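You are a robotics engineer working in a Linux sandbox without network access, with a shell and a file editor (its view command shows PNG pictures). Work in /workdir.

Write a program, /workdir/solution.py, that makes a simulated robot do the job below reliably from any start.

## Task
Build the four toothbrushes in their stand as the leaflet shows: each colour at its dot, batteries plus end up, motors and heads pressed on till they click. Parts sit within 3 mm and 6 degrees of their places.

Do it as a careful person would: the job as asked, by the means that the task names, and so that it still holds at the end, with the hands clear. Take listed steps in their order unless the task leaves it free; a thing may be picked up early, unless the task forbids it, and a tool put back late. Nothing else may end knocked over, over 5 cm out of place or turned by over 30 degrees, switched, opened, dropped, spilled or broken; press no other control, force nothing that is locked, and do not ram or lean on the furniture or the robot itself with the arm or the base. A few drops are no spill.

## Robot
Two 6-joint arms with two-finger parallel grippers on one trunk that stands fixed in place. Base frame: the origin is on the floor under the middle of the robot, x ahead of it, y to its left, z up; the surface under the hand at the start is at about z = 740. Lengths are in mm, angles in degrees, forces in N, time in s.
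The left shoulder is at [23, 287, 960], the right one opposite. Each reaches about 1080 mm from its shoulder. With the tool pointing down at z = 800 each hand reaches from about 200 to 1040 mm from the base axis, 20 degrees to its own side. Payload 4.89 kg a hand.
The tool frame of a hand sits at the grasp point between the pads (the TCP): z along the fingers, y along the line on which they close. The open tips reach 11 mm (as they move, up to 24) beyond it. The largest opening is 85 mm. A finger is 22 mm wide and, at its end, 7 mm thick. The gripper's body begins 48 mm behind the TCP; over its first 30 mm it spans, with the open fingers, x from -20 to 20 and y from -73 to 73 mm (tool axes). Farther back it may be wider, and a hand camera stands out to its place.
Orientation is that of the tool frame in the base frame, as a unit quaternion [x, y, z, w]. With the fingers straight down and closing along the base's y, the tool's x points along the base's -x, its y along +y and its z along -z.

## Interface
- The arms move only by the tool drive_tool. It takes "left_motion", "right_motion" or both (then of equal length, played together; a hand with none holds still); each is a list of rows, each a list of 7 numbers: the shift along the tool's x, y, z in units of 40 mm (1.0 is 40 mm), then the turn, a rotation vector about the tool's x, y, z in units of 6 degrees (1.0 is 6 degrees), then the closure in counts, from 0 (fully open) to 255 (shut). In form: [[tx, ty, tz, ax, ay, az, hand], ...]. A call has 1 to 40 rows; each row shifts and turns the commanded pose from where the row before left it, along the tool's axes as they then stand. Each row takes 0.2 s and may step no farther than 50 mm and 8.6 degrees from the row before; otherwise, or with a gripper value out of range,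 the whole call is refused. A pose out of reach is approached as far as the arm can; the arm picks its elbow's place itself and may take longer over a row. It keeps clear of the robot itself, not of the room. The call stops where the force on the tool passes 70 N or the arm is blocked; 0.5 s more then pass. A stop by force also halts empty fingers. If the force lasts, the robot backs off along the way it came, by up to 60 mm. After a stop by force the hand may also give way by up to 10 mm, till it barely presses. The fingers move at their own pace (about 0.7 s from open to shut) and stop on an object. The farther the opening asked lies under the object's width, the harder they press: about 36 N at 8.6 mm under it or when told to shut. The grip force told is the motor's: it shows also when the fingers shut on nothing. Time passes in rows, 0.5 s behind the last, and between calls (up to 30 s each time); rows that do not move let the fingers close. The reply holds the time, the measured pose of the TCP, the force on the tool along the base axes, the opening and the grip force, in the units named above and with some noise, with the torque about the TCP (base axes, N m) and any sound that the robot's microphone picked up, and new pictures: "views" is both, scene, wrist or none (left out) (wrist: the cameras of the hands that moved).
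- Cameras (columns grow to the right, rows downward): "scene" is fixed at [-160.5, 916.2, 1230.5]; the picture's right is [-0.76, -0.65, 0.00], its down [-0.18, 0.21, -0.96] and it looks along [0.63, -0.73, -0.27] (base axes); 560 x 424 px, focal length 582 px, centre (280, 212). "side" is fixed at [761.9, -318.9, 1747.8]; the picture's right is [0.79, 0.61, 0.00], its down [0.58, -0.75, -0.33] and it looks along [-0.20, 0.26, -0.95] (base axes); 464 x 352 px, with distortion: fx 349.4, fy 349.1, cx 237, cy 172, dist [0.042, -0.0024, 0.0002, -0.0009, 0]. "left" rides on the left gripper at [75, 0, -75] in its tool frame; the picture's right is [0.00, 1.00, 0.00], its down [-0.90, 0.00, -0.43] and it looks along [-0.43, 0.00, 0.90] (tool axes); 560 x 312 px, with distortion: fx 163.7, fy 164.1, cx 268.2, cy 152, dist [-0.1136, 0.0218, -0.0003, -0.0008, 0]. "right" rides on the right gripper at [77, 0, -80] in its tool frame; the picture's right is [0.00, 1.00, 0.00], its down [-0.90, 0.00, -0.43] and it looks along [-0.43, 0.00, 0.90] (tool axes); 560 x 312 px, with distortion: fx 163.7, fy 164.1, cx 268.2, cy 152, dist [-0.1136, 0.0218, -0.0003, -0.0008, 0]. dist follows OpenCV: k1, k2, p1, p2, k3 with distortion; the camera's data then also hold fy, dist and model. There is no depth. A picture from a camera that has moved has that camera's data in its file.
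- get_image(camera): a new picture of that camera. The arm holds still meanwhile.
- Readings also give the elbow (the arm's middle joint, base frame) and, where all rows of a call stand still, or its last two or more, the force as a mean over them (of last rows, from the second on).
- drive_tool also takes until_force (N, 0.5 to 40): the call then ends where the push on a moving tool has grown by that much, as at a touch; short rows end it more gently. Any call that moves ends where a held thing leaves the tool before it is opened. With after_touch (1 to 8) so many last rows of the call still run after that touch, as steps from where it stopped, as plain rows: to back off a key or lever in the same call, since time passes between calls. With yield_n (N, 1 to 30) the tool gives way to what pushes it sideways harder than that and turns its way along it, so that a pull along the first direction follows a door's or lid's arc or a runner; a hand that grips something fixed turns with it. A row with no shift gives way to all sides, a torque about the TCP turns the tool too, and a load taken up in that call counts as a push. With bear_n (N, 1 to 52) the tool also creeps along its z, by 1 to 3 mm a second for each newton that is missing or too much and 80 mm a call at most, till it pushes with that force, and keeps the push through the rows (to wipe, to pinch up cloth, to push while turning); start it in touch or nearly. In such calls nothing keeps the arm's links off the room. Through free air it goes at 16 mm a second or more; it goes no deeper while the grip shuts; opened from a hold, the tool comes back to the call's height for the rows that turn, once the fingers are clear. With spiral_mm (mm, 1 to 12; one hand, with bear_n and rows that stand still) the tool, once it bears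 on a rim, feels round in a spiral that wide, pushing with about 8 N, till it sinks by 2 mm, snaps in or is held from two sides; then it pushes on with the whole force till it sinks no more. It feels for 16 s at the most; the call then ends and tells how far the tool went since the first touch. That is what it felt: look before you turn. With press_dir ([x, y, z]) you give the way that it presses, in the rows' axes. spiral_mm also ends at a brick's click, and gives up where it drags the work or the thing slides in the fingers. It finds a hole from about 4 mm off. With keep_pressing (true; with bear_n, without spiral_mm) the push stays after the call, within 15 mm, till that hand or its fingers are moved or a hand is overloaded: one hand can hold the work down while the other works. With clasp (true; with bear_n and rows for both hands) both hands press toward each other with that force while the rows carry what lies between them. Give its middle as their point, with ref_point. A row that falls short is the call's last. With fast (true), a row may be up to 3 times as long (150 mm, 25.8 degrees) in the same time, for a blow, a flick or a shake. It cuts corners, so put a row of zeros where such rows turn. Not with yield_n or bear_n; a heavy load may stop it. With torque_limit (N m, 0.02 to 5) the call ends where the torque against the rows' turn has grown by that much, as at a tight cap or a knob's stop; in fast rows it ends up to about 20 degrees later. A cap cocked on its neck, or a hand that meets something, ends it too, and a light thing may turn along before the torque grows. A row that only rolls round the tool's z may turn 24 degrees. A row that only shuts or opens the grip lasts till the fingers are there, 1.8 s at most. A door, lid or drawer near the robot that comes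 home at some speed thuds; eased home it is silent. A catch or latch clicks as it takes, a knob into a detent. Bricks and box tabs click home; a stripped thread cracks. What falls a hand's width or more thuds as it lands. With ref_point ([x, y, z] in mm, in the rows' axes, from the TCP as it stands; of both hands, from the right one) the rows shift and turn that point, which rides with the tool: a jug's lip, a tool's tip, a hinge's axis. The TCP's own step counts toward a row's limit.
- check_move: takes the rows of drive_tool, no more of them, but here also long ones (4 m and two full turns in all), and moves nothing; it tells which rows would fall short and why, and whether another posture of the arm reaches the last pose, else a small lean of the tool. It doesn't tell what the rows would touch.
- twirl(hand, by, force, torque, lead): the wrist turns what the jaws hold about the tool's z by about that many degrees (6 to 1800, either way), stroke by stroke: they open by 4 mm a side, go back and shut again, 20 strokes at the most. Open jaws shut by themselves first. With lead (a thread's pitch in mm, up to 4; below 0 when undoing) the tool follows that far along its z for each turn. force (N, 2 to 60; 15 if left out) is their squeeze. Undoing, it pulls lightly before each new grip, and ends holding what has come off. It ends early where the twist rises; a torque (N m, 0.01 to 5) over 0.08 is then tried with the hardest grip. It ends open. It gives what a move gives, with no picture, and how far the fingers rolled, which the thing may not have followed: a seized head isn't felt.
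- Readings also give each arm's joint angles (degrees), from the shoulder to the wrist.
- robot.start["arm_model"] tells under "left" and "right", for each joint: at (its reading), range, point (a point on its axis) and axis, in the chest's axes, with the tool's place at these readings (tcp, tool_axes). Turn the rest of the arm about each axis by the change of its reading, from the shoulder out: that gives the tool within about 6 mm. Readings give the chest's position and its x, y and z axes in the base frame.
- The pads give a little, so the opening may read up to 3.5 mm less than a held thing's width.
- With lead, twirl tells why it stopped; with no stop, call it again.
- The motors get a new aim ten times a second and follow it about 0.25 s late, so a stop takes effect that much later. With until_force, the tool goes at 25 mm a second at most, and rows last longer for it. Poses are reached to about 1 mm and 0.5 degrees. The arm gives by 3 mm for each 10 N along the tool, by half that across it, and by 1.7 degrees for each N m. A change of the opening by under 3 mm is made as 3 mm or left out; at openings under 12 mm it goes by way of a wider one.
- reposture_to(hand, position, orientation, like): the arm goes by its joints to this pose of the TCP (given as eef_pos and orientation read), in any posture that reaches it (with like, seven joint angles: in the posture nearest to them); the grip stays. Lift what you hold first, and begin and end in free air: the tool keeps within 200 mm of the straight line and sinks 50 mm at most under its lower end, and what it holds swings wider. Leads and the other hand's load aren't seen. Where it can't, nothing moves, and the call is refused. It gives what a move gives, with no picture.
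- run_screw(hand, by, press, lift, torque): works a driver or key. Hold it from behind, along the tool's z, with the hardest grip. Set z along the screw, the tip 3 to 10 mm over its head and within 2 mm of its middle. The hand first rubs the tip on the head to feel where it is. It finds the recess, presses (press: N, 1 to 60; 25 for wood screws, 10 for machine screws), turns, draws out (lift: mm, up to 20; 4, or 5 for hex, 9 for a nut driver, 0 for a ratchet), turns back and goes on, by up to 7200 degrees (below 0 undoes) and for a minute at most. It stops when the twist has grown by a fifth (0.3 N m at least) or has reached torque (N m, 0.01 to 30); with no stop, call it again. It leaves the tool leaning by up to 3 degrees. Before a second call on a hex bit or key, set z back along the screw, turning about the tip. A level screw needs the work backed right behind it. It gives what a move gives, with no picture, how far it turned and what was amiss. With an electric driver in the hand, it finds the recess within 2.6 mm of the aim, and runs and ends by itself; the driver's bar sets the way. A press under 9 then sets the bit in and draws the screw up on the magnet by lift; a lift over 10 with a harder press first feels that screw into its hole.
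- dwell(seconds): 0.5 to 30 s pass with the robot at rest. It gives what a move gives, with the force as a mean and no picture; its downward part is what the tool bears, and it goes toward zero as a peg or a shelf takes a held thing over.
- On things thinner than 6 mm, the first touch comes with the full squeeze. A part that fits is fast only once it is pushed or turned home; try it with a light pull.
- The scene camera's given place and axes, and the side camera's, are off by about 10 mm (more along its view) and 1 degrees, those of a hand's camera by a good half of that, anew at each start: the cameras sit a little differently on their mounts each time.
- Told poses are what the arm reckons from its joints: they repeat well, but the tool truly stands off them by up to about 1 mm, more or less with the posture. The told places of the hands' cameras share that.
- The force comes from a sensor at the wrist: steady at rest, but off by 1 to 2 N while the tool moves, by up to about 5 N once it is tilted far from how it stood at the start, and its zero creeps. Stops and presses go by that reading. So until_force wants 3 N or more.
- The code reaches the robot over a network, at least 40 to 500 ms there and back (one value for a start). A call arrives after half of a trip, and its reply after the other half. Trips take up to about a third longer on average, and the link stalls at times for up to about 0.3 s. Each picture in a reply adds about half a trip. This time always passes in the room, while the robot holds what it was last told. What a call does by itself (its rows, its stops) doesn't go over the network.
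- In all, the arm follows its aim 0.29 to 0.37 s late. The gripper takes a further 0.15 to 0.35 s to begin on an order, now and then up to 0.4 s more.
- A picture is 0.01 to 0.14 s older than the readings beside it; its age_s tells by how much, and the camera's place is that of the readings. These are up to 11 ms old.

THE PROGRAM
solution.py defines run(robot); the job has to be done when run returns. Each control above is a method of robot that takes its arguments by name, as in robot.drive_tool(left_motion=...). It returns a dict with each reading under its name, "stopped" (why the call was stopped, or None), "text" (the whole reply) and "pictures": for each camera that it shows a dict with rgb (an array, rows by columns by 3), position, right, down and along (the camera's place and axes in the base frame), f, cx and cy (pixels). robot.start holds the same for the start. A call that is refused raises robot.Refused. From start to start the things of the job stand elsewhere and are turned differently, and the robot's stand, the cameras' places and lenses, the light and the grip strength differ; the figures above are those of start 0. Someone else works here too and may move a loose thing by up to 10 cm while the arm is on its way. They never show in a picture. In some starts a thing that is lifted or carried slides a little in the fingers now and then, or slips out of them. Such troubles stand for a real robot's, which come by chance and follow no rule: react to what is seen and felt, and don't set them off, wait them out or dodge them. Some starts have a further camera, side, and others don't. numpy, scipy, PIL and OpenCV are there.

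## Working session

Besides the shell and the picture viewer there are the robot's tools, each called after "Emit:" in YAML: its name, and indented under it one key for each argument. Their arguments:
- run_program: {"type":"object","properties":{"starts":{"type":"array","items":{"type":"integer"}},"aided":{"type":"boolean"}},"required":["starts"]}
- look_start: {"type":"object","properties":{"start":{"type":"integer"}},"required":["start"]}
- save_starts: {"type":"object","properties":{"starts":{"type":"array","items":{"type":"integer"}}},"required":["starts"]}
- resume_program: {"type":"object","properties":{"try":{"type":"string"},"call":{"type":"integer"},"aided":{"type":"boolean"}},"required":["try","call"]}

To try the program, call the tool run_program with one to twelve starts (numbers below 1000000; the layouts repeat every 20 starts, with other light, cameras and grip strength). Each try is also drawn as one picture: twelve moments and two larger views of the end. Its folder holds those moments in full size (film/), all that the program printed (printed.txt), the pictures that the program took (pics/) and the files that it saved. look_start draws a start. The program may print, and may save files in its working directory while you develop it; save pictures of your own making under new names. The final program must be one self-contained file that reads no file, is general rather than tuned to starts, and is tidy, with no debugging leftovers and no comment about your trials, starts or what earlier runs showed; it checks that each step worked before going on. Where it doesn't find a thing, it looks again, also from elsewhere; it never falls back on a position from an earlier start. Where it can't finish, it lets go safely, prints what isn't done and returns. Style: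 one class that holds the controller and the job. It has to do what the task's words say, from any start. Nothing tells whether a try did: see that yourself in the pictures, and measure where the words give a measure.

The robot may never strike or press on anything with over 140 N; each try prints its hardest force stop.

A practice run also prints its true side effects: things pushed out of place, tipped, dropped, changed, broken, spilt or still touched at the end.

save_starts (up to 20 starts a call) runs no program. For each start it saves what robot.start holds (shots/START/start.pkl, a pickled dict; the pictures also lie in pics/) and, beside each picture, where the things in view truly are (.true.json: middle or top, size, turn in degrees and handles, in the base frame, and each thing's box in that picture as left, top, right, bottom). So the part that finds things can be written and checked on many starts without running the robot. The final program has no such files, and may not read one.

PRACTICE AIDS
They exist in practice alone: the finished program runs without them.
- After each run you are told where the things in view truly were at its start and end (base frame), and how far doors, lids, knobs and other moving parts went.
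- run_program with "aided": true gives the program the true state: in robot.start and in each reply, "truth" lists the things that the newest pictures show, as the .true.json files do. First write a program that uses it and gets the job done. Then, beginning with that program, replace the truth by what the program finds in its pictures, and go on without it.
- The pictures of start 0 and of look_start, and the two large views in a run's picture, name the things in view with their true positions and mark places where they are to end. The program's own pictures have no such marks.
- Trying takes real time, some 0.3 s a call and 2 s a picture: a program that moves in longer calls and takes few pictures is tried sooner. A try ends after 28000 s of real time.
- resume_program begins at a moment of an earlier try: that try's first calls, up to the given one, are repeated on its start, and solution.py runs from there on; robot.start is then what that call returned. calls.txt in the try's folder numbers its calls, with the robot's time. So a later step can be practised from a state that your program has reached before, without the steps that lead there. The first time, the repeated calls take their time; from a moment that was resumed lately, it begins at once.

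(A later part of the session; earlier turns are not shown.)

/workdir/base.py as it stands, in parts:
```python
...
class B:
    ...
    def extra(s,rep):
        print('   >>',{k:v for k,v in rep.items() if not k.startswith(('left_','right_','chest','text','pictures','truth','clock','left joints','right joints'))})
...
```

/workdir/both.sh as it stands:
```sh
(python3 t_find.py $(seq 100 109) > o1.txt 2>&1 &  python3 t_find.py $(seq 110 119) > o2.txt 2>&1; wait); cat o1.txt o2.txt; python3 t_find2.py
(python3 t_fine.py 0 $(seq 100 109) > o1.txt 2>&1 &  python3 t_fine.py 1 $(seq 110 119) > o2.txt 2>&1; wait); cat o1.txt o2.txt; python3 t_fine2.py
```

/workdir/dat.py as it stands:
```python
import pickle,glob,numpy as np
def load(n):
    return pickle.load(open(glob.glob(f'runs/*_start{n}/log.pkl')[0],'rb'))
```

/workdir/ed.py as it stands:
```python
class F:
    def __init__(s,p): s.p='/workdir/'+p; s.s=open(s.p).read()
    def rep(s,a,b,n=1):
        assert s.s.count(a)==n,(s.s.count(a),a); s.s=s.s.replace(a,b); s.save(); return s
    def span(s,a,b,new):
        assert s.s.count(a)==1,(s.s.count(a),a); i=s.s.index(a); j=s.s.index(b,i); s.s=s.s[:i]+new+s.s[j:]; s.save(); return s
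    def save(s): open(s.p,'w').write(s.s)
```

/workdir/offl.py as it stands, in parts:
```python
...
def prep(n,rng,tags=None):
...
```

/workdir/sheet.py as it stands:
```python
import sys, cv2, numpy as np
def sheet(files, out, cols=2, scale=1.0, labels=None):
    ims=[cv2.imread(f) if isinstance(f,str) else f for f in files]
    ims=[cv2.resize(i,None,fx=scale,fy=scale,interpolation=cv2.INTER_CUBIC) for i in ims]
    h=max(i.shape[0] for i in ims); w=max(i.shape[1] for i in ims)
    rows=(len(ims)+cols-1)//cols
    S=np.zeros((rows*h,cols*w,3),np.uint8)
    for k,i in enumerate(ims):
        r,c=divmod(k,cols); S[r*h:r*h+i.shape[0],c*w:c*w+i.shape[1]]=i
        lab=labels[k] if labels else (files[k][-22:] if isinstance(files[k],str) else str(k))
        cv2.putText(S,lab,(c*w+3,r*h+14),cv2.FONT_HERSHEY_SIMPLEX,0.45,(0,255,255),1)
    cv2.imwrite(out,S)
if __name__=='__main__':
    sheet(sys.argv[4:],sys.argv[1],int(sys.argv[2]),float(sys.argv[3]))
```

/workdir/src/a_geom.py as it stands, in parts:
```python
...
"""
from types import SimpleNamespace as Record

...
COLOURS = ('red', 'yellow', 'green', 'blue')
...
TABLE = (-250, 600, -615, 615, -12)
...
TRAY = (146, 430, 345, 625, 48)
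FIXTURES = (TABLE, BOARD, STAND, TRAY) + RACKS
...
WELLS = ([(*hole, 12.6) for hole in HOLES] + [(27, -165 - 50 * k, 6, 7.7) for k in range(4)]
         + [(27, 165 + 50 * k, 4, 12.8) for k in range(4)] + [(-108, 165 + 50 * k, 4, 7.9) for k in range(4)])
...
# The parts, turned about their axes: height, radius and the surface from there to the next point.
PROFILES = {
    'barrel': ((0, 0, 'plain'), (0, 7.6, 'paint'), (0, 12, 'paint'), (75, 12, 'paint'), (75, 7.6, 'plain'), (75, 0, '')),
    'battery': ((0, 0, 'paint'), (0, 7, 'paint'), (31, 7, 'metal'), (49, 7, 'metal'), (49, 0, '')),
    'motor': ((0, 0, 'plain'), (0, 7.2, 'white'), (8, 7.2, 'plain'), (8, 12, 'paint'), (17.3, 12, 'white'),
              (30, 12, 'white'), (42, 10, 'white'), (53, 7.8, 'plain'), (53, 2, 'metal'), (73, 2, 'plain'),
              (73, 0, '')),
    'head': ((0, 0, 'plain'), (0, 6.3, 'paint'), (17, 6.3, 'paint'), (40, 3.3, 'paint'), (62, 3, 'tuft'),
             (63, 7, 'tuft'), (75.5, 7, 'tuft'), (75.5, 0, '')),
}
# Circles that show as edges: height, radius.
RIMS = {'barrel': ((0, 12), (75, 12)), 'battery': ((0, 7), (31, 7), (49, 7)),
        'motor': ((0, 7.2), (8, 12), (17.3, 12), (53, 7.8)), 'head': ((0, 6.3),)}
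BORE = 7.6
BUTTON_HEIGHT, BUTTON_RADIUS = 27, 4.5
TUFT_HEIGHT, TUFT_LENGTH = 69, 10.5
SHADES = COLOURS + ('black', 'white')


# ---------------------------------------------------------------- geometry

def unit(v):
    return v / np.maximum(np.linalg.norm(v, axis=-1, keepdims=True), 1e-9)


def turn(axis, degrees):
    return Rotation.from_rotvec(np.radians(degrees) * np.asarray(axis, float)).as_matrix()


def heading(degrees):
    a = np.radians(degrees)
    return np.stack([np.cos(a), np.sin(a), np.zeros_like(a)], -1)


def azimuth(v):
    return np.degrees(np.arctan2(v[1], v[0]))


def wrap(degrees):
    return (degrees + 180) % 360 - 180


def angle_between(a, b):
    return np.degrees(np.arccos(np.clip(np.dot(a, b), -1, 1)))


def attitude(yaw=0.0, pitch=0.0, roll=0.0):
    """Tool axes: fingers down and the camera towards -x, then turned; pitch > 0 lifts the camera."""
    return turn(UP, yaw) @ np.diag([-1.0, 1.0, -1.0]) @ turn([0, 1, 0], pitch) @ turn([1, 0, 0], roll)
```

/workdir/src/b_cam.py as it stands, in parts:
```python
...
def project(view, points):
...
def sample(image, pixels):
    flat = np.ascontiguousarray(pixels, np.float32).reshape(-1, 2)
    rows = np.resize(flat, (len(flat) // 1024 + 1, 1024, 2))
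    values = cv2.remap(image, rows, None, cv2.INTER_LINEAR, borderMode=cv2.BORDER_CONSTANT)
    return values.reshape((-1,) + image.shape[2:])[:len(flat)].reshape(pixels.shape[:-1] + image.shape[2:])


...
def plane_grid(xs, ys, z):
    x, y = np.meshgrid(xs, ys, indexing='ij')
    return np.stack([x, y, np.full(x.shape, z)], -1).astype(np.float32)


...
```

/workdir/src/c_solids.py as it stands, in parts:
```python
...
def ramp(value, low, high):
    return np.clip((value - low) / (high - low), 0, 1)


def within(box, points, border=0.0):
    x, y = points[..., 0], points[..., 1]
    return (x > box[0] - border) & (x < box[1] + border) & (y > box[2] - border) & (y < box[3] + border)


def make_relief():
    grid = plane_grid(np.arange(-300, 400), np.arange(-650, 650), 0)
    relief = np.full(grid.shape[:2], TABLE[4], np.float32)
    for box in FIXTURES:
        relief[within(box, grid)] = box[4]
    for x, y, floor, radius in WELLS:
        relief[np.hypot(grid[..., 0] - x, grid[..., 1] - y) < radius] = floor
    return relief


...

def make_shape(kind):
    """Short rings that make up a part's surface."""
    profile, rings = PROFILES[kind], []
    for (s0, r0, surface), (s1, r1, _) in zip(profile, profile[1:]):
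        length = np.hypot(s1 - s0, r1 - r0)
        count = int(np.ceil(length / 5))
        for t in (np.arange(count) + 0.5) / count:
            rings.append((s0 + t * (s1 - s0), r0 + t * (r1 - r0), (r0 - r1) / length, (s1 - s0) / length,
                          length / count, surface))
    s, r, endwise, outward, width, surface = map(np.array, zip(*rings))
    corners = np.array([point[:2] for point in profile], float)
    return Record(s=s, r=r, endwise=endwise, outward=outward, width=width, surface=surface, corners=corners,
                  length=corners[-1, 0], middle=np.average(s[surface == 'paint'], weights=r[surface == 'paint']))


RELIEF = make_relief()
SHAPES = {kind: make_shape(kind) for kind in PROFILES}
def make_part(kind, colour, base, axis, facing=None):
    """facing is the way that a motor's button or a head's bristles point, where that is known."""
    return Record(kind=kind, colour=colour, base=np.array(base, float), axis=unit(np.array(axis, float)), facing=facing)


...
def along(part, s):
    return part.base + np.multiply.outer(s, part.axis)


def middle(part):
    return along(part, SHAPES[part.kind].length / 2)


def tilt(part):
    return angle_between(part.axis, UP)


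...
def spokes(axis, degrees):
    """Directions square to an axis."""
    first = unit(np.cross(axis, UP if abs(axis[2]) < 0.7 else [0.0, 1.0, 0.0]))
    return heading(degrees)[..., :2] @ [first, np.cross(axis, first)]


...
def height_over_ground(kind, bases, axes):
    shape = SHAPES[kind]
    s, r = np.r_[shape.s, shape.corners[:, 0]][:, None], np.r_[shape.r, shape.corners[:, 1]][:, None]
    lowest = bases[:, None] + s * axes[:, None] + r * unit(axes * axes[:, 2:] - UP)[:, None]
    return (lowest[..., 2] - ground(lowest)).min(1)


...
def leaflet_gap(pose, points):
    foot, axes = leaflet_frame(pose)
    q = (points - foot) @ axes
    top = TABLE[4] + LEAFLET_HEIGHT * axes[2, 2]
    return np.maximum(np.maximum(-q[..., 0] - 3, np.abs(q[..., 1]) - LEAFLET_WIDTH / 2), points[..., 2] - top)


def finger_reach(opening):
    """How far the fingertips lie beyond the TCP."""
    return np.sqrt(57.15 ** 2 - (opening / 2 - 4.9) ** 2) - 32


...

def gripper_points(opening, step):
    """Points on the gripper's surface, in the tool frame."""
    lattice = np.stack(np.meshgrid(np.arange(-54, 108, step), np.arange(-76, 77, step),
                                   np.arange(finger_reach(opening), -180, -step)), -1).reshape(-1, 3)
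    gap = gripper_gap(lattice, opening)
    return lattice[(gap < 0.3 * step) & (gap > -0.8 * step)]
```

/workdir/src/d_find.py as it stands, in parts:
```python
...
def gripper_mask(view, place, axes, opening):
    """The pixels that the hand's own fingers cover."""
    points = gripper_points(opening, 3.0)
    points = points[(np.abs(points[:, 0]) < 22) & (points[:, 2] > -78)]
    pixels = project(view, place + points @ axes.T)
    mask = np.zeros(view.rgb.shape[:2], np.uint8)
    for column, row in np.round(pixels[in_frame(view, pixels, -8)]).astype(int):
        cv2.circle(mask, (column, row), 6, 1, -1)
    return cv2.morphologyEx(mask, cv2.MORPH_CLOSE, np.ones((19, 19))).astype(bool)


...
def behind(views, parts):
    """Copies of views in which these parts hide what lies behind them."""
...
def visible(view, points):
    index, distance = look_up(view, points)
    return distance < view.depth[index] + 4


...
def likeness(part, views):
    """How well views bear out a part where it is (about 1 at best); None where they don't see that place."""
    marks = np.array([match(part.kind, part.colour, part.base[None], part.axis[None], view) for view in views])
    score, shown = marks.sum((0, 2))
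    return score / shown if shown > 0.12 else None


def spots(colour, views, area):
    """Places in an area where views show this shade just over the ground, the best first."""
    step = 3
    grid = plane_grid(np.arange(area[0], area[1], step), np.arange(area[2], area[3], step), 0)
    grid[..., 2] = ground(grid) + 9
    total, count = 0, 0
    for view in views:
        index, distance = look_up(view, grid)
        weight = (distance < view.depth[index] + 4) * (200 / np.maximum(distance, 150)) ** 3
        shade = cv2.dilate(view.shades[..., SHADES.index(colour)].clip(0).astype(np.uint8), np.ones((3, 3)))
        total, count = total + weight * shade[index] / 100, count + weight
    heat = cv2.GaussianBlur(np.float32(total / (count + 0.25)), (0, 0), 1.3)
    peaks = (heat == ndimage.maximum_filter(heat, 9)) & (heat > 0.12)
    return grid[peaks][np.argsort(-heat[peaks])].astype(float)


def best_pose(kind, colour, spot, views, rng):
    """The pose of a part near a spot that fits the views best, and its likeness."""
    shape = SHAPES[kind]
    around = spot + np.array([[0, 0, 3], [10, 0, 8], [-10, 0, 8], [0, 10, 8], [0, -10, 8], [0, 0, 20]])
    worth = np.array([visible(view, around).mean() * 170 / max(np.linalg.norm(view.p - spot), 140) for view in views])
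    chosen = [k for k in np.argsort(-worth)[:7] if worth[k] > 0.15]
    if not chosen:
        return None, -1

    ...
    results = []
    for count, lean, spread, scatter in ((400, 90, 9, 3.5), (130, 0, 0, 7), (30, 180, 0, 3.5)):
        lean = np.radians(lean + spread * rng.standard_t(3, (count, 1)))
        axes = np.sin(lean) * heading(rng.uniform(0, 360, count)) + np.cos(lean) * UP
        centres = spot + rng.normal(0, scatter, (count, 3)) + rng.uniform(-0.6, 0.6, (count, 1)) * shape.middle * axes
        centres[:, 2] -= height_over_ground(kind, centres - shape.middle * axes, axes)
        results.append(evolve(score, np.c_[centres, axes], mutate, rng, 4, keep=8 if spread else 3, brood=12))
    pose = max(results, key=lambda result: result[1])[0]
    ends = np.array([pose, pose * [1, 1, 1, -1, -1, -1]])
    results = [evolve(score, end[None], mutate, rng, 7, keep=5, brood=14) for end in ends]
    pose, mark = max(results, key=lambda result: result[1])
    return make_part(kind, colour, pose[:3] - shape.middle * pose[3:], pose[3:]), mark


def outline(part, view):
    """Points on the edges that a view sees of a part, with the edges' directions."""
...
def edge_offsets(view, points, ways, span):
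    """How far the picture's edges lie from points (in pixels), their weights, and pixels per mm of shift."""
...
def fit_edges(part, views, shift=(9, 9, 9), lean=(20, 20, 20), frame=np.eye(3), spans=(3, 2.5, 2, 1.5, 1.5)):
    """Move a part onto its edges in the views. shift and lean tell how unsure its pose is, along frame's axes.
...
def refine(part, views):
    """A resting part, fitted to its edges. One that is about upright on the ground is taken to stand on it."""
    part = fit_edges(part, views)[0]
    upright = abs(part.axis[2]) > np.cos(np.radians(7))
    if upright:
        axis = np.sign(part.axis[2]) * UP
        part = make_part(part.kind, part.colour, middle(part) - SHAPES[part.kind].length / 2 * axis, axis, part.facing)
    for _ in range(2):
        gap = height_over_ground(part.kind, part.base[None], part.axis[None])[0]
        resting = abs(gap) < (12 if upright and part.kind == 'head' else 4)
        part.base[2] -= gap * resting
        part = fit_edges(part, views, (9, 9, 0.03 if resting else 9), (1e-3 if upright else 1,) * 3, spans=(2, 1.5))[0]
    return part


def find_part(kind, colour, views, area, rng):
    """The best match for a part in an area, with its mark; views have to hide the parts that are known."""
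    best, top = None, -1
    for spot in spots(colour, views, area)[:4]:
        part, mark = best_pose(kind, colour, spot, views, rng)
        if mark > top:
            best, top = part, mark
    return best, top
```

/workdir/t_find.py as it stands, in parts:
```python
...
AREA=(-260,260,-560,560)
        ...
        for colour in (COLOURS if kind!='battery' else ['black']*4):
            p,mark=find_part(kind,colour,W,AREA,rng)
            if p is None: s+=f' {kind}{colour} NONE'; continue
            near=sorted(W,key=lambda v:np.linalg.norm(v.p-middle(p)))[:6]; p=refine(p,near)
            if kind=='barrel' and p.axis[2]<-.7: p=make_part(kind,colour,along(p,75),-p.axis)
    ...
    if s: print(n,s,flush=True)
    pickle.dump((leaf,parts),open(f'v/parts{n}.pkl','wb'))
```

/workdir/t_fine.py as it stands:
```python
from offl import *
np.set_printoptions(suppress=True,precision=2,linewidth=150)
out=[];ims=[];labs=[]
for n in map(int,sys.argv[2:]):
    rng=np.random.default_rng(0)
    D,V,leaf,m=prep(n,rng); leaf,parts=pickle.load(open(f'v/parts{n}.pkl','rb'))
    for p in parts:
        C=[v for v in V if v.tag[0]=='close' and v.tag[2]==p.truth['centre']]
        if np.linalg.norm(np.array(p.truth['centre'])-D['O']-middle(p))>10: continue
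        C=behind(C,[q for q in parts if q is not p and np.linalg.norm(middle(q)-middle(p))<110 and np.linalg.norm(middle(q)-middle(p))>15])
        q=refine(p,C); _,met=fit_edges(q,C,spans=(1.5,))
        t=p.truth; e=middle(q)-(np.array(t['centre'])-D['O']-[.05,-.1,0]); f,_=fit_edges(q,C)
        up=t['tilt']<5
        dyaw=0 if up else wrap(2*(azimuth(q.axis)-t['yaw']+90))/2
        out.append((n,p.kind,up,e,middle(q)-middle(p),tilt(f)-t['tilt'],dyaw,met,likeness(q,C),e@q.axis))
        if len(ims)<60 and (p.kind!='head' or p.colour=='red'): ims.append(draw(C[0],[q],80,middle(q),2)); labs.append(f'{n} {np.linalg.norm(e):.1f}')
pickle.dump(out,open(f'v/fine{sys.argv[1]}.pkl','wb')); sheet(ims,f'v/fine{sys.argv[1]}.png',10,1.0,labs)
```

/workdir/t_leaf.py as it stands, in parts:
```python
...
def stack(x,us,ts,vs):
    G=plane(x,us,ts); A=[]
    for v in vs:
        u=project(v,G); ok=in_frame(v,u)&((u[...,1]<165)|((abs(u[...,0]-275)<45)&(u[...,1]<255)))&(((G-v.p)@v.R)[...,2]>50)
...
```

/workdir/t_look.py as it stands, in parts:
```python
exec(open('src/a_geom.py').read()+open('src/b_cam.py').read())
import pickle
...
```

```bash
cd /workdir && cat > t_dim.py <<'E'
from offl import *
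np.set_printoptions(suppress=True,precision=2,linewidth=150)
R={}
for n in range(100,120,2):
    rng=np.random.default_rng(0)
    D,V,leaf,m=prep(n,rng); leaf,parts=pickle.load(open(f'v/parts{n}.pkl','rb'))
    for p in parts:
        if p.bad or (p.kind=='motor' and p.truth['tilt'] not in (0,91)) or (p.kind!='motor' and p.truth['tilt']>0): continue
        C=sorted(V,key=lambda v:np.linalg.norm(v.p-middle(p)))[:12]
        C=behind(C,[q for q in parts if q is not p and np.linalg.norm(middle(q)-middle(p))<110])
        q=refine(p,C)
        for v in C[:8]:
            P,W=outline(q,v)
            if not len(P): continue
            o,w,g=edge_offsets(v,P,W,2); s=(P-q.base)@q.axis; rad=unit(P-along(q,s)); rim=np.abs(W@q.axis)<.1
            for k in range(len(P)):
                key=(p.kind,'rim',round(s[k],1)) if rim[k] else (p.kind,'side',int(s[k]//10)*10)
                if w[k]>.5: R.setdefault(key,[]).append((g[k]@rad[k],g[k]@q.axis,o[k]))
for key in sorted(R):
    a=np.array(R[key]); A=a[:,:2] if key[1]=='rim' else a[:,:1]
    r=least_squares(lambda x:A@x-a[:,2],np.zeros(A.shape[1]),loss='cauchy',f_scale=.4); print(key,len(a),r.x,round(np.median(abs(r.fun)),2))
E
python3 t_dim.py
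```

```text
('barrel', 'rim', np.float64(-0.0)) 3891 [-0.22  2.3 ] 0.24
('barrel', 'rim', np.float64(75.0)) 8043 [-0.06 -0.68] 0.2
('barrel', 'side', 0) 1955 [-0.24] 0.3
('barrel', 'side', 10) 2037 [-0.4] 0.33
('barrel', 'side', 20) 2043 [-0.34] 0.26
('barrel', 'side', 30) 2031 [-0.] 0.21
('barrel', 'side', 40) 2022 [0.07] 0.19
('barrel', 'side', 50) 1988 [0.07] 0.21
('barrel', 'side', 60) 1950 [-0.09] 0.24
('barrel', 'side', 70) 948 [-0.13] 0.18
('battery', 'rim', np.float64(0.0)) 2383 [-0.09  0.43] 0.16
('battery', 'rim', np.float64(31.0)) 2333 [0.05 1.95] 0.28
('battery', 'rim', np.float64(49.0)) 4265 [-0.58 -0.72] 0.32
('battery', 'side', 0) 2134 [-0.03] 0.17
('battery', 'side', 10) 1702 [0.02] 0.19
('battery', 'side', 20) 2088 [0.16] 0.3
('battery', 'side', 30) 1624 [0.09] 0.43
('battery', 'side', 40) 1650 [-0.41] 0.64
('head', 'rim', np.float64(0.0)) 2993 [-0.12 -0.85] 0.16
('head', 'side', 0) 2903 [-0.11] 0.17
('head', 'side', 10) 2271 [-0.18] 0.21
('head', 'side', 20) 2654 [-0.36] 0.2
('head', 'side', 30) 1867 [-0.29] 0.18
('head', 'side', 40) 2141 [-0.13] 0.2
('head', 'side', 50) 599 [-0.16] 0.27
('motor', 'rim', np.float64(0.0)) 2954 [-0.88 -0.33] 0.4
('motor', 'rim', np.float64(8.0)) 4662 [-0.17 -0.13] 0.27
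('motor', 'rim', np.float64(17.3)) 4154 [-0.44  0.31] 0.21
('motor', 'rim', np.float64(53.0)) 3612 [-0.96 -0.71] 0.5
('motor', 'side', 0) 1691 [-0.2] 0.29
('motor', 'side', 10) 1821 [-0.21] 0.3
('motor', 'side', 20) 2264 [-0.21] 0.32
('motor', 'side', 30) 2249 [0.16] 0.31
('motor', 'side', 40) 2218 [-0.1] 0.36
('motor', 'side', 50) 2056 [-0.45] 0.49
('motor', 'side', 60) 1784 [-0.44] 0.52
('motor', 'side', 70) 420 [-0.5] 0.53
```

```bash
cd /workdir && cat exp5.py | head -40; cut -c1-210 runs/006_start0/printed.txt | head -24; cat exp7.py; cut -c1-230 runs/008_start0/printed.txt | head -30; python3 -c "
import pickle
for n in (0,3,7,12,17):
    s=pickle.load(open(f'shots/{n}/start.pkl','rb')); print(s['chest position'],s['left_eef_pos'],s['right_eef_pos'],s['left_joint angles'],s['right_joint angles'],s['arm_model']['left']['point'][0])"
```

```text
def run(robot):
    b=B(robot); t=time.time()
    h='right'; H=lambda j:np.array([669.3,99.55-60.1*j])
    b.grip[h]=120
    M=np.array([576,-70,785.])
    b.go(h,[560,-70,930],ori(0),grip=0)
    for yaw,pitch,d in [(0,-40,80),(-45,-40,80),(-90,-30,85),(-90,0,130)]:
        R=ori(yaw,pitch); p=b.aimcam(h,M,R,d,.15); p[2]=max(p[2],850); b.go(h,p+[0,0,30],R); b.go(h,p,R,still=1); b.brief(h,'motor'); b.shot(h,'motor'); b.go(h,p+[0,0,30],R)
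    b.go(h,[576,-70,900],ori(-90),grip=120); b.go(h,[576,-70,785],still=1); b.shot(h,'pre'); b.hand(h,255); b.brief(h,'grip')
    b.go(h,[576,-70,900],still=1); b.shot(h,'held')
    b.go(h,[*H(1),900],ori(0)); b.go(h,[*H(1),872],still=1); b.shot(h,'over')
    r=b.go(h,[*H(1),850],until_force=4,step=2); b.brief(h,'touch'); b.extra(r); b.shot(h,'touch')
    for n in (8,14,20,28,36):
        r=b.upd(robot.drive_tool(**{h+'_motion':[[0,0,0,0,0,0,b.grip[h]]]*4},bear_n=n)); b.brief(h,f'bear {n}'); b.extra(r)
    b.shot(h,'pressed'); b.cmd[h]=b.pose(h)
    b.hand(h,120); b.brief(h,'open'); b.go(h,[*H(1),960],still=1); b.shot(h,'done')
    for yaw,pitch,d in [(0,-40,80),(-60,-40,80)]:
        R=ori(yaw,pitch); p=b.aimcam(h,[*H(1),870],R,d,.15); p[2]=max(p[2],925); b.go(h,p+[0,0,30],R,grip=0); b.go(h,p,R,still=1); b.brief(h,'motor'); b.shot(h,'motor'); b.go(h,p+[0,0,30],R)
    for yaw,pitch,C in [(0,-40,[561,-205,790]),(-90,-40,[561,-155,790]),(-45,-40,[561,-155,790])]:
        R=ori(yaw,pitch); p=b.aimcam(h,C,R,70,.2); p[2]=max(p[2],845); b.go(h,p+[0,0,80],R); b.go(h,p,R,still=1); b.brief(h,'head'); b.shot(h,'head'); b.go(h,p+[0,0,80],R)
    b.save(); print('real',time.time()-t)
motor t 137.4 pos [620.7, -70.2, 849.5] err [-1.  -0.2 -0.5] [-0.1  0.  -0. ] F [0.9, 0.4, -1.7] w 85.3 0.0 
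motor t 142.1 pos [607.8, -102.5, 849.7] err [-0.5 -0.2 -0.3] [ 0.  -0.1  0.1] F [1.3, 1.0, -1.9] w 85.3 0.0 
motor t 146.7 pos [575.1, -120.1, 849.1] err [-0.9 -0.7 -0.9] [-0.3 -0.1 -0.2] F [0.7, 0.6, -1.5] w 85.3 0.0 
motor t 151.1 pos [575.5, -125.6, 849.3] err [-0.5 -0.  -0.7] [-0.4 -0.1 -0.2] F [0.3, 1.0, 0.1] w 85.3 0.1 
grip t 157.9 pos [575.6, -69.9, 784.6] err [-0.4  0.1 -0.4] [-0.2 -0.1 -0.2] F [-0.2, 0.9, -0.8] w 24.1 35.7 
touch t 167.1 pos [669.5, 39.2, 860.8] err [ 0.2 -0.2  0. ] [-0.1  0.  -0.5] F [0.4, 0.9, 0.8] w 24.1 36.0 stopped in row 8 (right hand): the force on the tool changed
   >> {'stopped': "stopped in row 8 (right hand): the force on the tool changed by as much as was asked; the commanded pose now lies on the row's line, as far along as the tool got", 'stopped in row 8 (right ha
bear 8 t 169.1 pos [669.9, 39.5, 860.6] err [ 0.6  0.1 -0.2] [ 0.  -0.1 -0.5] F [-0.2, 0.6, 7.9] w 24.1 35.4 
   >> {'stopped': None}
bear 14 t 170.7 pos [670.3, 39.5, 860.5] err [ 1.   0.1 -0.3] [ 0.  -0.2 -0.3] F [-0.4, 0.6, 12.4] w 24.1 35.4 
   >> {'stopped': None}
bear 20 t 172.4 pos [670.7, 39.8, 860.3] err [ 1.4  0.4 -0.5] [ 0.1 -0.3 -0.3] F [-1.1, 0.4, 19.6] w 24.1 36.0 
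   >> {'stopped': None}
bear 28 t 174.0 pos [670.0, 40.1, 859.1] err [ 0.7  0.7 -1.7] [ 0.1 -0.3 -0.3] F [-2.4, 0.0, 26.6] w 24.1 35.6 
   >> {'stopped': None, 'heard': 'snap'}
bear 36 t 175.7 pos [670.1, 40.3, 859.0] err [ 0.8  0.9 -1.8] [ 0.1 -0.5 -0.3] F [-2.9, -0.3, 36.0] w 24.1 35.7 
   >> {'stopped': None}
open t 178.3 pos [670.2, 40.5, 859.5] err [0.1 0.2 0.5] [-0.1  0.1 -0.1] F [-0.1, 0.6, -0.6] w 44.7 0.0 
motor t 183.3 pos [714.5, 38.7, 905.7] err [ -0.5  -0.7 -19.3] [-0.3  0.6  0.1] F [1.9, 0.8, -0.7] w 84.7 0.1 
motor t 188.5 pos [691.8, -0.7, 906.3] err [ -0.3  -0.6 -18.7] [-0.4  0.3  0.3] F [1.6, 1.4, -1.9] w 84.7 0.0 
head t 193.9 pos [611.3, -206.3, 827.7] err [ -0.6  -1.3 -17.3] [-0.3  0.5  0.1] F [1.0, 0.8, -0.6] w 84.7 0.0 
head t 200.3 pos [560.8, -207.1, 827.9] err [ -0.2  -1.2 -17.1] [-0.3  0.5  0.2] F [1.8, 1.5, -1.9] w 84.7 0.0 
head t 205.4 pos [596.6, -192.8, 827.7] err [ -0.4  -1.8 -17.3] [-0.   0.3  0. ] F [1.0, 0.2, -1.7] w 84.7 0.1 
real 125.60175275802612
def run(robot):
    b=B(robot); t=time.time()
    h='right'; H=np.array([669.3,39.7]); b.grip[h]=255
    for n in (5,8,14,20,28,36):
        r=b.upd(robot.drive_tool(**{h+'_motion':[[0,0,0,0,0,0,b.grip[h]]]*5},bear_n=n)); b.brief(h,f'bear {n}'); b.extra(r)
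        if r.get('heard'): break
    b.shot(h,'pressed'); b.cmd[h]=b.pose(h)
    b.hand(h,120); b.brief(h,'open'); b.go(h,[*H,1020],still=1); b.shot(h,'done'); b.shot('scene')
    b.save(); print('real',time.time()-t)
bear 5 t 229.7 pos [670.1, 39.4, 954.1] err [ 0.   0.2 -1.7] [ 0.1 -0.1  0. ] F [-0.3, 0.9, 3.9] w 12.5 35.8 
   >> {'stopped': None}
bear 8 t 231.5 pos [669.6, 39.3, 951.1] err [-0.5  0.1 -4.7] [ 0.1 -0.2 -0. ] F [0.7, 0.4, 5.2] w 12.5 35.7 
   >> {'stopped': None}
bear 14 t 233.3 pos [670.0, 39.6, 948.7] err [-0.1  0.4 -7.1] [ 0.2 -0.3 -0. ] F [-0.4, 1.1, 13.4] w 12.5 35.2 
   >> {'stopped': None}
bear 20 t 235.2 pos [670.2, 39.1, 944.2] err [  0.1  -0.1 -11.6] [ 0.1 -0.3 -0. ] F [-0.1, 0.7, 15.1] w 12.5 36.1 
   >> {'stopped': None, 'heard': 'snap'}
open t 237.4 pos [670.0, 39.2, 943.2] err [-0.2  0.1 -1. ] [0. 0. 0.] F [0.7, 1.2, -0.1] w 44.7 0.1 
resync [-0.2  0.4 -8.9]
real 35.38326573371887
[-0.1, -0.2, 960.0] [540.7, 148.7, 1000.0] [487.8, -275.8, 1103.9] [15.4, 9.2, 0.0, 101.3, 110.5, 90.0, 15.4] [1.3, -8.0, 0.0, 103.1, 95.1, 90.0, 1.3] [60.0, 420.0, 0.0]
[-0.0, -0.1, 960.1] [646.9, 326.1, 1090.9] [692.1, -323.7, 1026.9] [-3.9, 12.2, 0.0, 84.1, 96.3, 90.0, -3.9] [-3.4, 19.8, 0.0, 83.7, 103.4, 90.0, -3.5] [60.0, 420.0, 0.0]
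[-0.1, 0.0, 959.9] [691.9, 236.2, 999.6] [575.2, -224.3, 1019.4] [4.5, 23.2, 0.0, 82.9, 106.1, 90.0, 4.5] [6.7, 8.2, 0.0, 99.5, 107.8, 89.9, 6.8] [60.0, 420.0, 0.0]
[-0.0, -0.2, 959.8] [548.7, 112.4, 1055.1] [514.1, -222.1, 1008.5] [18.8, 10.6, 0.0, 91.3, 101.9, 90.0, 18.8] [7.8, 1.2, 0.0, 108.9, 110.0, 89.9, 7.8] [60.0, 420.0, 0.0]
[-0.2, 0.0, 960.0] [550.1, 252.4, 1105.4] [526.0, -193.8, 1054.9] [3.8, 1.4, 0.0, 94.0, 95.3, 89.9, 3.9] [10.9, 2.5, 0.0, 100.4, 102.9, 90.0, 10.9] [60.0, 420.0, 0.0]
```

```bash
cd /workdir && python3 - <<'E'
from ed import F
f=F('src/a_geom.py')
f.span("PROFILES = {","BORE = ","""PROFILES = {
    'barrel': ((0, 0, 'plain'), (0, 7.6, 'paint'), (0, 11.85, 'paint'), (75, 11.85, 'paint'), (75, 7.6, 'plain'),
               (75, 0, '')),
    'battery': ((0, 0, 'paint'), (0, 7, 'paint'), (33, 7, 'metal'), (49, 7, 'metal'), (49, 0, '')),
    'motor': ((0, 0, 'plain'), (0, 7, 'white'), (8, 7, 'plain'), (8, 11.8, 'paint'), (17.5, 11.8, 'white'),
              (32, 11.8, 'white'), (42, 10, 'white'), (53, 7.4, 'plain'), (53, 1.7, 'metal'), (73, 1.7, 'plain'),
              (73, 0, '')),
    'head': ((0, 0, 'plain'), (0, 6.2, 'paint'), (17, 6.1, 'paint'), (38, 3.2, 'paint'), (62, 2.9, 'tuft'),
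             (63, 6.5, 'tuft'), (75.5, 6.5, 'tuft'), (75.5, 0, '')),
}
# Circles that show as edges: height, radius.
RIMS = {'barrel': ((0.6, 11.7), (74.4, 11.9)), 'battery': ((0.3, 6.9), (33, 7), (48.4, 6.6)),
        'motor': ((0, 6.5), (7.9, 11.8), (17.6, 11.6), (52.4, 7)), 'head': ((-0.4, 6.2),)}
""")
f.rep("SHADES = COLOURS + ('black', 'white')\n","""SHADES = COLOURS + ('black', 'white')

# The steps in their order. top: the TCP's height on a standing part; sides: where a lying one may be taken;
# mouth: the height at which a part's foot enters its place; seat: the height of its foot when it is home.
KINDS = {
    'barrel': Record(width=23.4, top=70, sides=(16, 28, 40, 52), solid=(2, 73), mouth=33, seat=8),
    'battery': Record(width=13.9, top=60, sides=(20, 26, 32), solid=(2, 47), mouth=83, seat=22),
    'motor': Record(width=24.0, top=35, sides=(14, 20, 26), solid=(9, 33), mouth=83, seat=75.5),
    'head': Record(width=12.5, top=67, sides=(9, 14, 18), solid=(1, 19), mouth=148.5, seat=128.5),
}
FRONT = np.array([-1.0, 0.0, 0.0])
OPENINGS = ((0, 4.9, 18.3, 31.3, 45.2, 58.3, 72.5, 85.3), (255, 240, 200, 160, 120, 80, 40, 0))
CAMERA = np.array([76.0, 0.0, -77.0])
PARKING = {'left': (400, 520, 1060), 'right': (400, -520, 1060)}
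""")
f.rep('''def attitude(''','''def swing(start, end, share=1.0):
    """The shortest turn, or a share of it, that takes one direction to another."""
    return turn(unit(np.cross(start, end)), share * angle_between(start, end))


def attitude(''')
f=F('src/c_solids.py')
f.span("def make_relief","def make_shape",'''def make_reliefs():
    """Height maps of the fixtures: as they surely bear a part, and widened for close work and for travel."""
    grid = plane_grid(np.arange(-300, 400), np.arange(-650, 650), 0)
    solid = np.full(grid.shape[:2], TABLE[4], np.float32)
    for box in FIXTURES:
        solid[within(box, grid)] = box[4]
    true = solid.copy()
    for x, y, floor, radius in WELLS:
        true[np.hypot(grid[..., 0] - x, grid[..., 1] - y) < radius] = floor
    return {'true': true, 'bearing': cv2.erode(true, np.ones((3, 3))),
            'close': cv2.dilate(solid, np.ones((5, 5))), 'wide': cv2.dilate(solid, np.ones((25, 25)))}


def ground(points, relief='true'):
    """The height of the fixtures under these points."""
    heights = RELIEFS[relief]
    cells = np.clip(np.round(points[..., :2] + [300, 650]).astype(int), 0, np.array(heights.shape) - 1)
    return heights[cells[..., 0], cells[..., 1]]


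''')
f.rep("RELIEF = make_relief()","RELIEFS = make_reliefs()")
f.rep("ground(lowest))","ground(lowest, 'bearing'))")
f.span("def gripper_points","    lattice =",'''@lru_cache(64)
def gripper_points(opening, step):
    """Points on the gripper's surface, in the tool frame."""
''')
f.rep("""    return lattice[(gap < 0.3 * step) & (gap > -0.8 * step)]
""",'''    corners = np.stack(np.meshgrid([-11, -4, 4, 11], np.outer([-1, 1], opening / 2 + np.array([0, 7.5])).ravel(),
                                   finger_reach(opening)), -1).reshape(-1, 3)
    return np.vstack([corners, lattice[(gap < 0) & (gap > -step)]])


def make_arm(model, chest):
    """The lengths of an arm, which has a turret, two links in one plane and a wrist that is set off from it."""
    points, side = np.array(model['point']) + chest, np.array(model['axis'][1])
    tcp, fingers = np.array(model['tcp']) + chest, np.array(model['tool_axes'][2])
    hand = (tcp - points[5]) @ fingers
    wrist = tcp - hand * fingers

    def in_plane(a, b):
        return np.linalg.norm(np.cross(a - b, side))

    return Record(base=points[0], upper=in_plane(points[1], points[3]), fore=in_plane(points[3], points[4]),
                  link=in_plane(points[4], wrist), hand=hand, offset=(wrist - points[0]) @ side,
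                  spin=model['range'][6][1] - 8)


def posture(arm, place, fingers):
    """An arm with its elbow up (base frame): the tool's y at zero spin and balls round its links; None out of reach."""
    wrist = place - arm.hand * fingers
    radius = max(np.linalg.norm((wrist - arm.base)[:2]), 200)
    ahead = heading(azimuth(wrist - arm.base) - np.degrees(np.arcsin(arm.offset / radius)))
    side = np.array([-ahead[1], ahead[0], 0])
    link = unit(np.cross(fingers, side))
    knee = wrist - arm.link * link
    end = knee - arm.offset * side
    span = np.linalg.norm(end - arm.base)
    if not 250 < span < arm.upper + arm.fore - 8 or abs(fingers @ side) > 0.9 or min(wrist[0], knee[0]) < 200:
        return None
    line = (end - arm.base) / span
    forward = (arm.upper ** 2 - arm.fore ** 2 + span ** 2) / (2 * span)
    elbow = arm.base + forward * line + np.sqrt(arm.upper ** 2 - forward ** 2) * np.cross(line, side)
    balls = np.vstack([np.linspace(wrist + 45 * fingers, wrist - 15 * fingers, 3), (wrist + knee) / 2,
                       np.linspace(knee + 0.15 * arm.offset * side, end - 0.15 * arm.offset * side, 6),
                       np.linspace(end, elbow, 8)[1:5]])
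    return Record(across=np.cross(link, fingers), balls=balls, radius=46)
''')
f=F('src/a_geom.py')
f.rep("from types","from functools import lru_cache\nfrom itertools import product\nfrom types")
f=F('src/d_find.py')
f.rep("points = gripper_points(opening, 3.0)","points = gripper_points(round(opening), 3.0)")
f.rep("def spots(colour, views, area):","def spots(colour, views, area, leaflet):")
f.rep("(heat > 0.12)\n","(heat > 0.12)\n    peaks &= within(TABLE, grid) & ~within(TRAY, grid) & (leaflet_gap(leaflet, grid) > 0)\n")
f.rep("def best_pose(kind, colour, spot, views, rng):","def best_pose(kind, colour, spot, views, rng, guess=None):")
f.rep("""    ends = np.array([pose, pose * [1, 1, 1, -1, -1, -1]])
""","""    ends = [pose, pose * [1, 1, 1, -1, -1, -1]] + ([np.r_[along(guess, shape.middle), guess.axis]] if guess else [])
""")
f.rep("resting = abs(gap) < (12 if upright and part.kind == 'head' else 4)","resting = abs(gap) < (12 if upright and part.kind == 'head' else 4 if upright else 2.5)")
f.s=f.s[:f.s.index("def find_part")]+'''def find_part(kind, colour, views, area, leaflet, rng):
    """The best match for a part in an area, or None; views have to hide the parts that are known."""
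    results = [best_pose(kind, colour, spot, views, rng) for spot in spots(colour, views, area, leaflet)[:5]]
    for part, _ in sorted(results, key=lambda result: -result[1]):
        if part:
            near = sorted(views, key=lambda view: np.linalg.norm(view.p - middle(part)))[:7]
            part = refine(part, near)
            if is_there(part, near):
                return part
    return None


def is_there(part, views):
    mark = likeness(part, views)
    least = -0.25 if part.kind == 'battery' and tilt(part) > 45 else 0.1
    return mark is not None and mark > least and fit_edges(part, views, spans=(1.5,))[1] > 0.58


def turned_over(part):
    return make_part(part.kind, part.colour, along(part, SHAPES[part.kind].length), -part.axis)


def bore_contrast(part, views):
    """How sharply a bore shows in a barrel's top end; None where the views don't face that end."""
    end, ring = along(part, SHAPES['barrel'].length), spokes(part.axis, np.arange(0, 360, 20))
    steps = []
    for view in views:
        if unit(view.p - end) @ part.axis > 0.5:
            outer, inner = end + (BORE + 1.9) * ring, end + (BORE - 2.2) * ring
            seen = visible(view, outer) & visible(view, inner)
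            level = sample(view.level.astype(np.float32), project(view, np.stack([outer, inner])))
            steps += list(np.abs(level[0] - level[1])[seen] / 50)
    return np.percentile(steps, 70) if len(steps) > 8 else None


def button_way(part, views):
    """The way that a motor's button points, or None where it isn't seen."""
    angles = np.arange(0, 360, 3)
    ways = spokes(part.axis, angles)
    patch = along(part, BUTTON_HEIGHT + np.arange(-4, 4.1))[:, None] + 12.2 * ways
    total, count = 0, 0
    for view in views:
        weight = visible(view, patch) * ramp(np.sum(unit(view.p - patch) * ways, -1), 0.15, 0.5)
        shade = sample(view.shades[..., SHADES.index(part.colour)].astype(np.float32), project(view, patch))
        total, count = total + weight * ramp(shade, -50, 100), count + weight
    strength = (total / (count + 0.05)).mean(0)
    smooth = ndimage.uniform_filter1d(strength, 13, mode='wrap')
    if smooth.max() < 0.3:
        return None
    offsets = wrap(angles - angles[smooth.argmax()])
    return spokes(part.axis, angles[smooth.argmax()] + np.average(offsets, weights=strength * (np.abs(offsets) < 33)))


def bristle_way(part, views):
    """The way that a head's bristles point: the side on which the pictures are busy beyond its disc."""
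    angles = np.arange(0, 360, 5)
    ways = spokes(part.axis, angles)
    tuft = along(part, TUFT_HEIGHT + np.array([-3, 0, 3]))[:, None, None] + np.array([7, 9])[:, None, None] * ways
    total = 0
    for view in views:
        level = view.level.astype(np.float32)
        busy = np.hypot(cv2.Sobel(level, -1, 1, 0), cv2.Sobel(level, -1, 0, 1))
        total = total + np.minimum(sample(busy, project(view, tuft)), 40).mean((0, 1))
    return unit(total @ ways)


'''
f.save()
f=F('t_find.py')
f.rep("p,mark=find_part(kind,colour,W,AREA,rng)","p=find_part(kind,colour,W,AREA,leaf,rng); mark=0")
f.rep("; p=refine(p,near)","")
f=F('t_fine.py')
f.rep("        up=t['tilt']<5\n","""        up=t['tilt']<5
        if p.kind=='head': extra.append(('tuft',wrap(azimuth(bristle_way(q,C))-180)))
        if p.kind=='barrel':
            C2=sorted(V,key=lambda v:np.linalg.norm(v.p-middle(p)))[:12]
            extra.append(('bore_up',bore_contrast(q,C)) if up else ('closed',bore_contrast(q if q.axis[0]<0 else turned_over(q),C2)))
        if p.kind=='motor' and up: w=button_way(q,sorted(V,key=lambda v:np.linalg.norm(v.p-middle(p)))[:12]); extra.append(('button',None if w is None else wrap(azimuth(w)-180)))
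""")
f.rep("out=[];","out=[];extra=[];")
f.s+="""
for k in ('tuft','bore_up','closed','button'):
    x=[v for a,v in extra if a==k]; y=[v for v in x if v is not None]; print(k,len(x),len(y),np.percentile(y,[0,10,50,90,100]) if y else '')
"""; f.save()
E
bash both.sh
```

```text
100  barrelred NONE
107  batb 0.00/0.46/0.58 !!135,107 at [   2. -122.    6.]
112  batb 0.00/0.65/0.71 !!110,99 at [-57.  -3.  33.]
barrel True 66 mark [0. 0. 0.] like [0.34 0.45 0.63] met [0.74 0.82 0.9 ]
barrel False 13 mark [0. 0. 0.] like [0.67 0.69 0.85] met [0.74 0.78 0.82]
battery True 72 mark [0. 0. 0.] like [0.22 0.54 0.88] met [0.74 0.79 0.86]
battery False 6 mark [0. 0. 0.] like [0.21 0.23 0.45] met [0.78 0.8  0.83]
motor True 7 mark [0. 0. 0.] like [0.25 0.26 0.33] met [0.79 0.79 0.81]
motor False 73 mark [0. 0. 0.] like [0.84 1.13 1.68] met [0.61 0.71 0.83]
head True 80 mark [0. 0. 0.] like [0.34 0.51 0.72] met [0.83 0.89 0.95]
tuft 40 40 [-38.22 -20.95   5.42  15.14  53.21]
bore_up 31 31 [1.58 1.75 1.92 2.03 2.05]
closed 8 7 [0.51 0.54 0.64 0.84 0.87]
button 5 1 [-4.37 -4.37 -4.37 -4.37 -4.37]
tuft 40 40 [-36.42 -17.69   4.11  26.19  40.14]
bore_up 35 35 [1.72 1.79 1.94 2.04 2.2 ]
closed 5 4 [0.44 0.45 0.54 0.79 0.87]
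button 2 0 
barrel True 66 mean [ 0.18 -0.4   0.47] sd [0.14 0.21 0.17] max [0.51 1.21 0.5 ] | vs survey sd [0.15 0.15 0.  ] | tilt [0.4 0.2 1. ] yaw [0. 0.] met [0.84 0.86 0.92] like [0.34 0.48 0.66] ax 0.47
barrel False 13 mean [ 0.17 -0.58 -0.34] sd [0.43 0.37 1.22] max [0.87 1.32 2.07] | vs survey sd [0.55 0.41 1.23] | tilt [-0.   2.7  7.2] yaw [0.5 3.7] met [0.89 0.9  0.93] like [0.89 0.9  0.95] ax -0.11
battery True 72 mean [ 0.26 -0.5  -0.51] sd [0.15 0.24 0.12] max [0.61 0.97 1.34] | vs survey sd [0.19 0.2  0.14] | tilt [0.6 0.3 1.8] yaw [0. 0.] met [0.74 0.81 0.86] like [0.28 0.54 0.91] ax -0.51
battery False 6 mean [ 0.47 -1.15  0.45] sd [0.46 0.31 0.95] max [1.08 1.55 1.68] | vs survey sd [0.67 0.48 1.17] | tilt [1.1 3.3 5.2] yaw [0.5 1.6] met [0.78 0.79 0.82] like [-0.19 -0.16  0.28] ax -0.56
motor True 7 mean [ 0.06 -0.48  0.5 ] sd [0.17 0.23 0.  ] max [0.31 0.82 0.5 ] | vs survey sd [0.15 0.13 0.  ] | tilt [0.5 0.4 1.3] yaw [0. 0.] met [0.75 0.78 0.8 ] like [-0.38 -0.31 -0.17] ax 0.5
motor False 73 mean [ 0.11 -0.47  0.17] sd [0.5  0.58 0.68] max [1.03 1.81 2.53] | vs survey sd [0.33 0.38 0.67] | tilt [-1.5  1.3  7.5] yaw [ 3.6 89.8] met [0.68 0.77 0.86] like [1.37 1.6  1.86] ax 0.37
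head True 80 mean [ 2.23 -0.39 -0.25] sd [0.19 0.22 0.  ] max [2.74 0.83 0.25] | vs survey sd [0.17 0.16 0.  ] | tilt [0.5 0.4 1.5] yaw [0. 0.] met [0.78 0.91 0.95] like [0.23 0.49 0.68] ax -0.25
```

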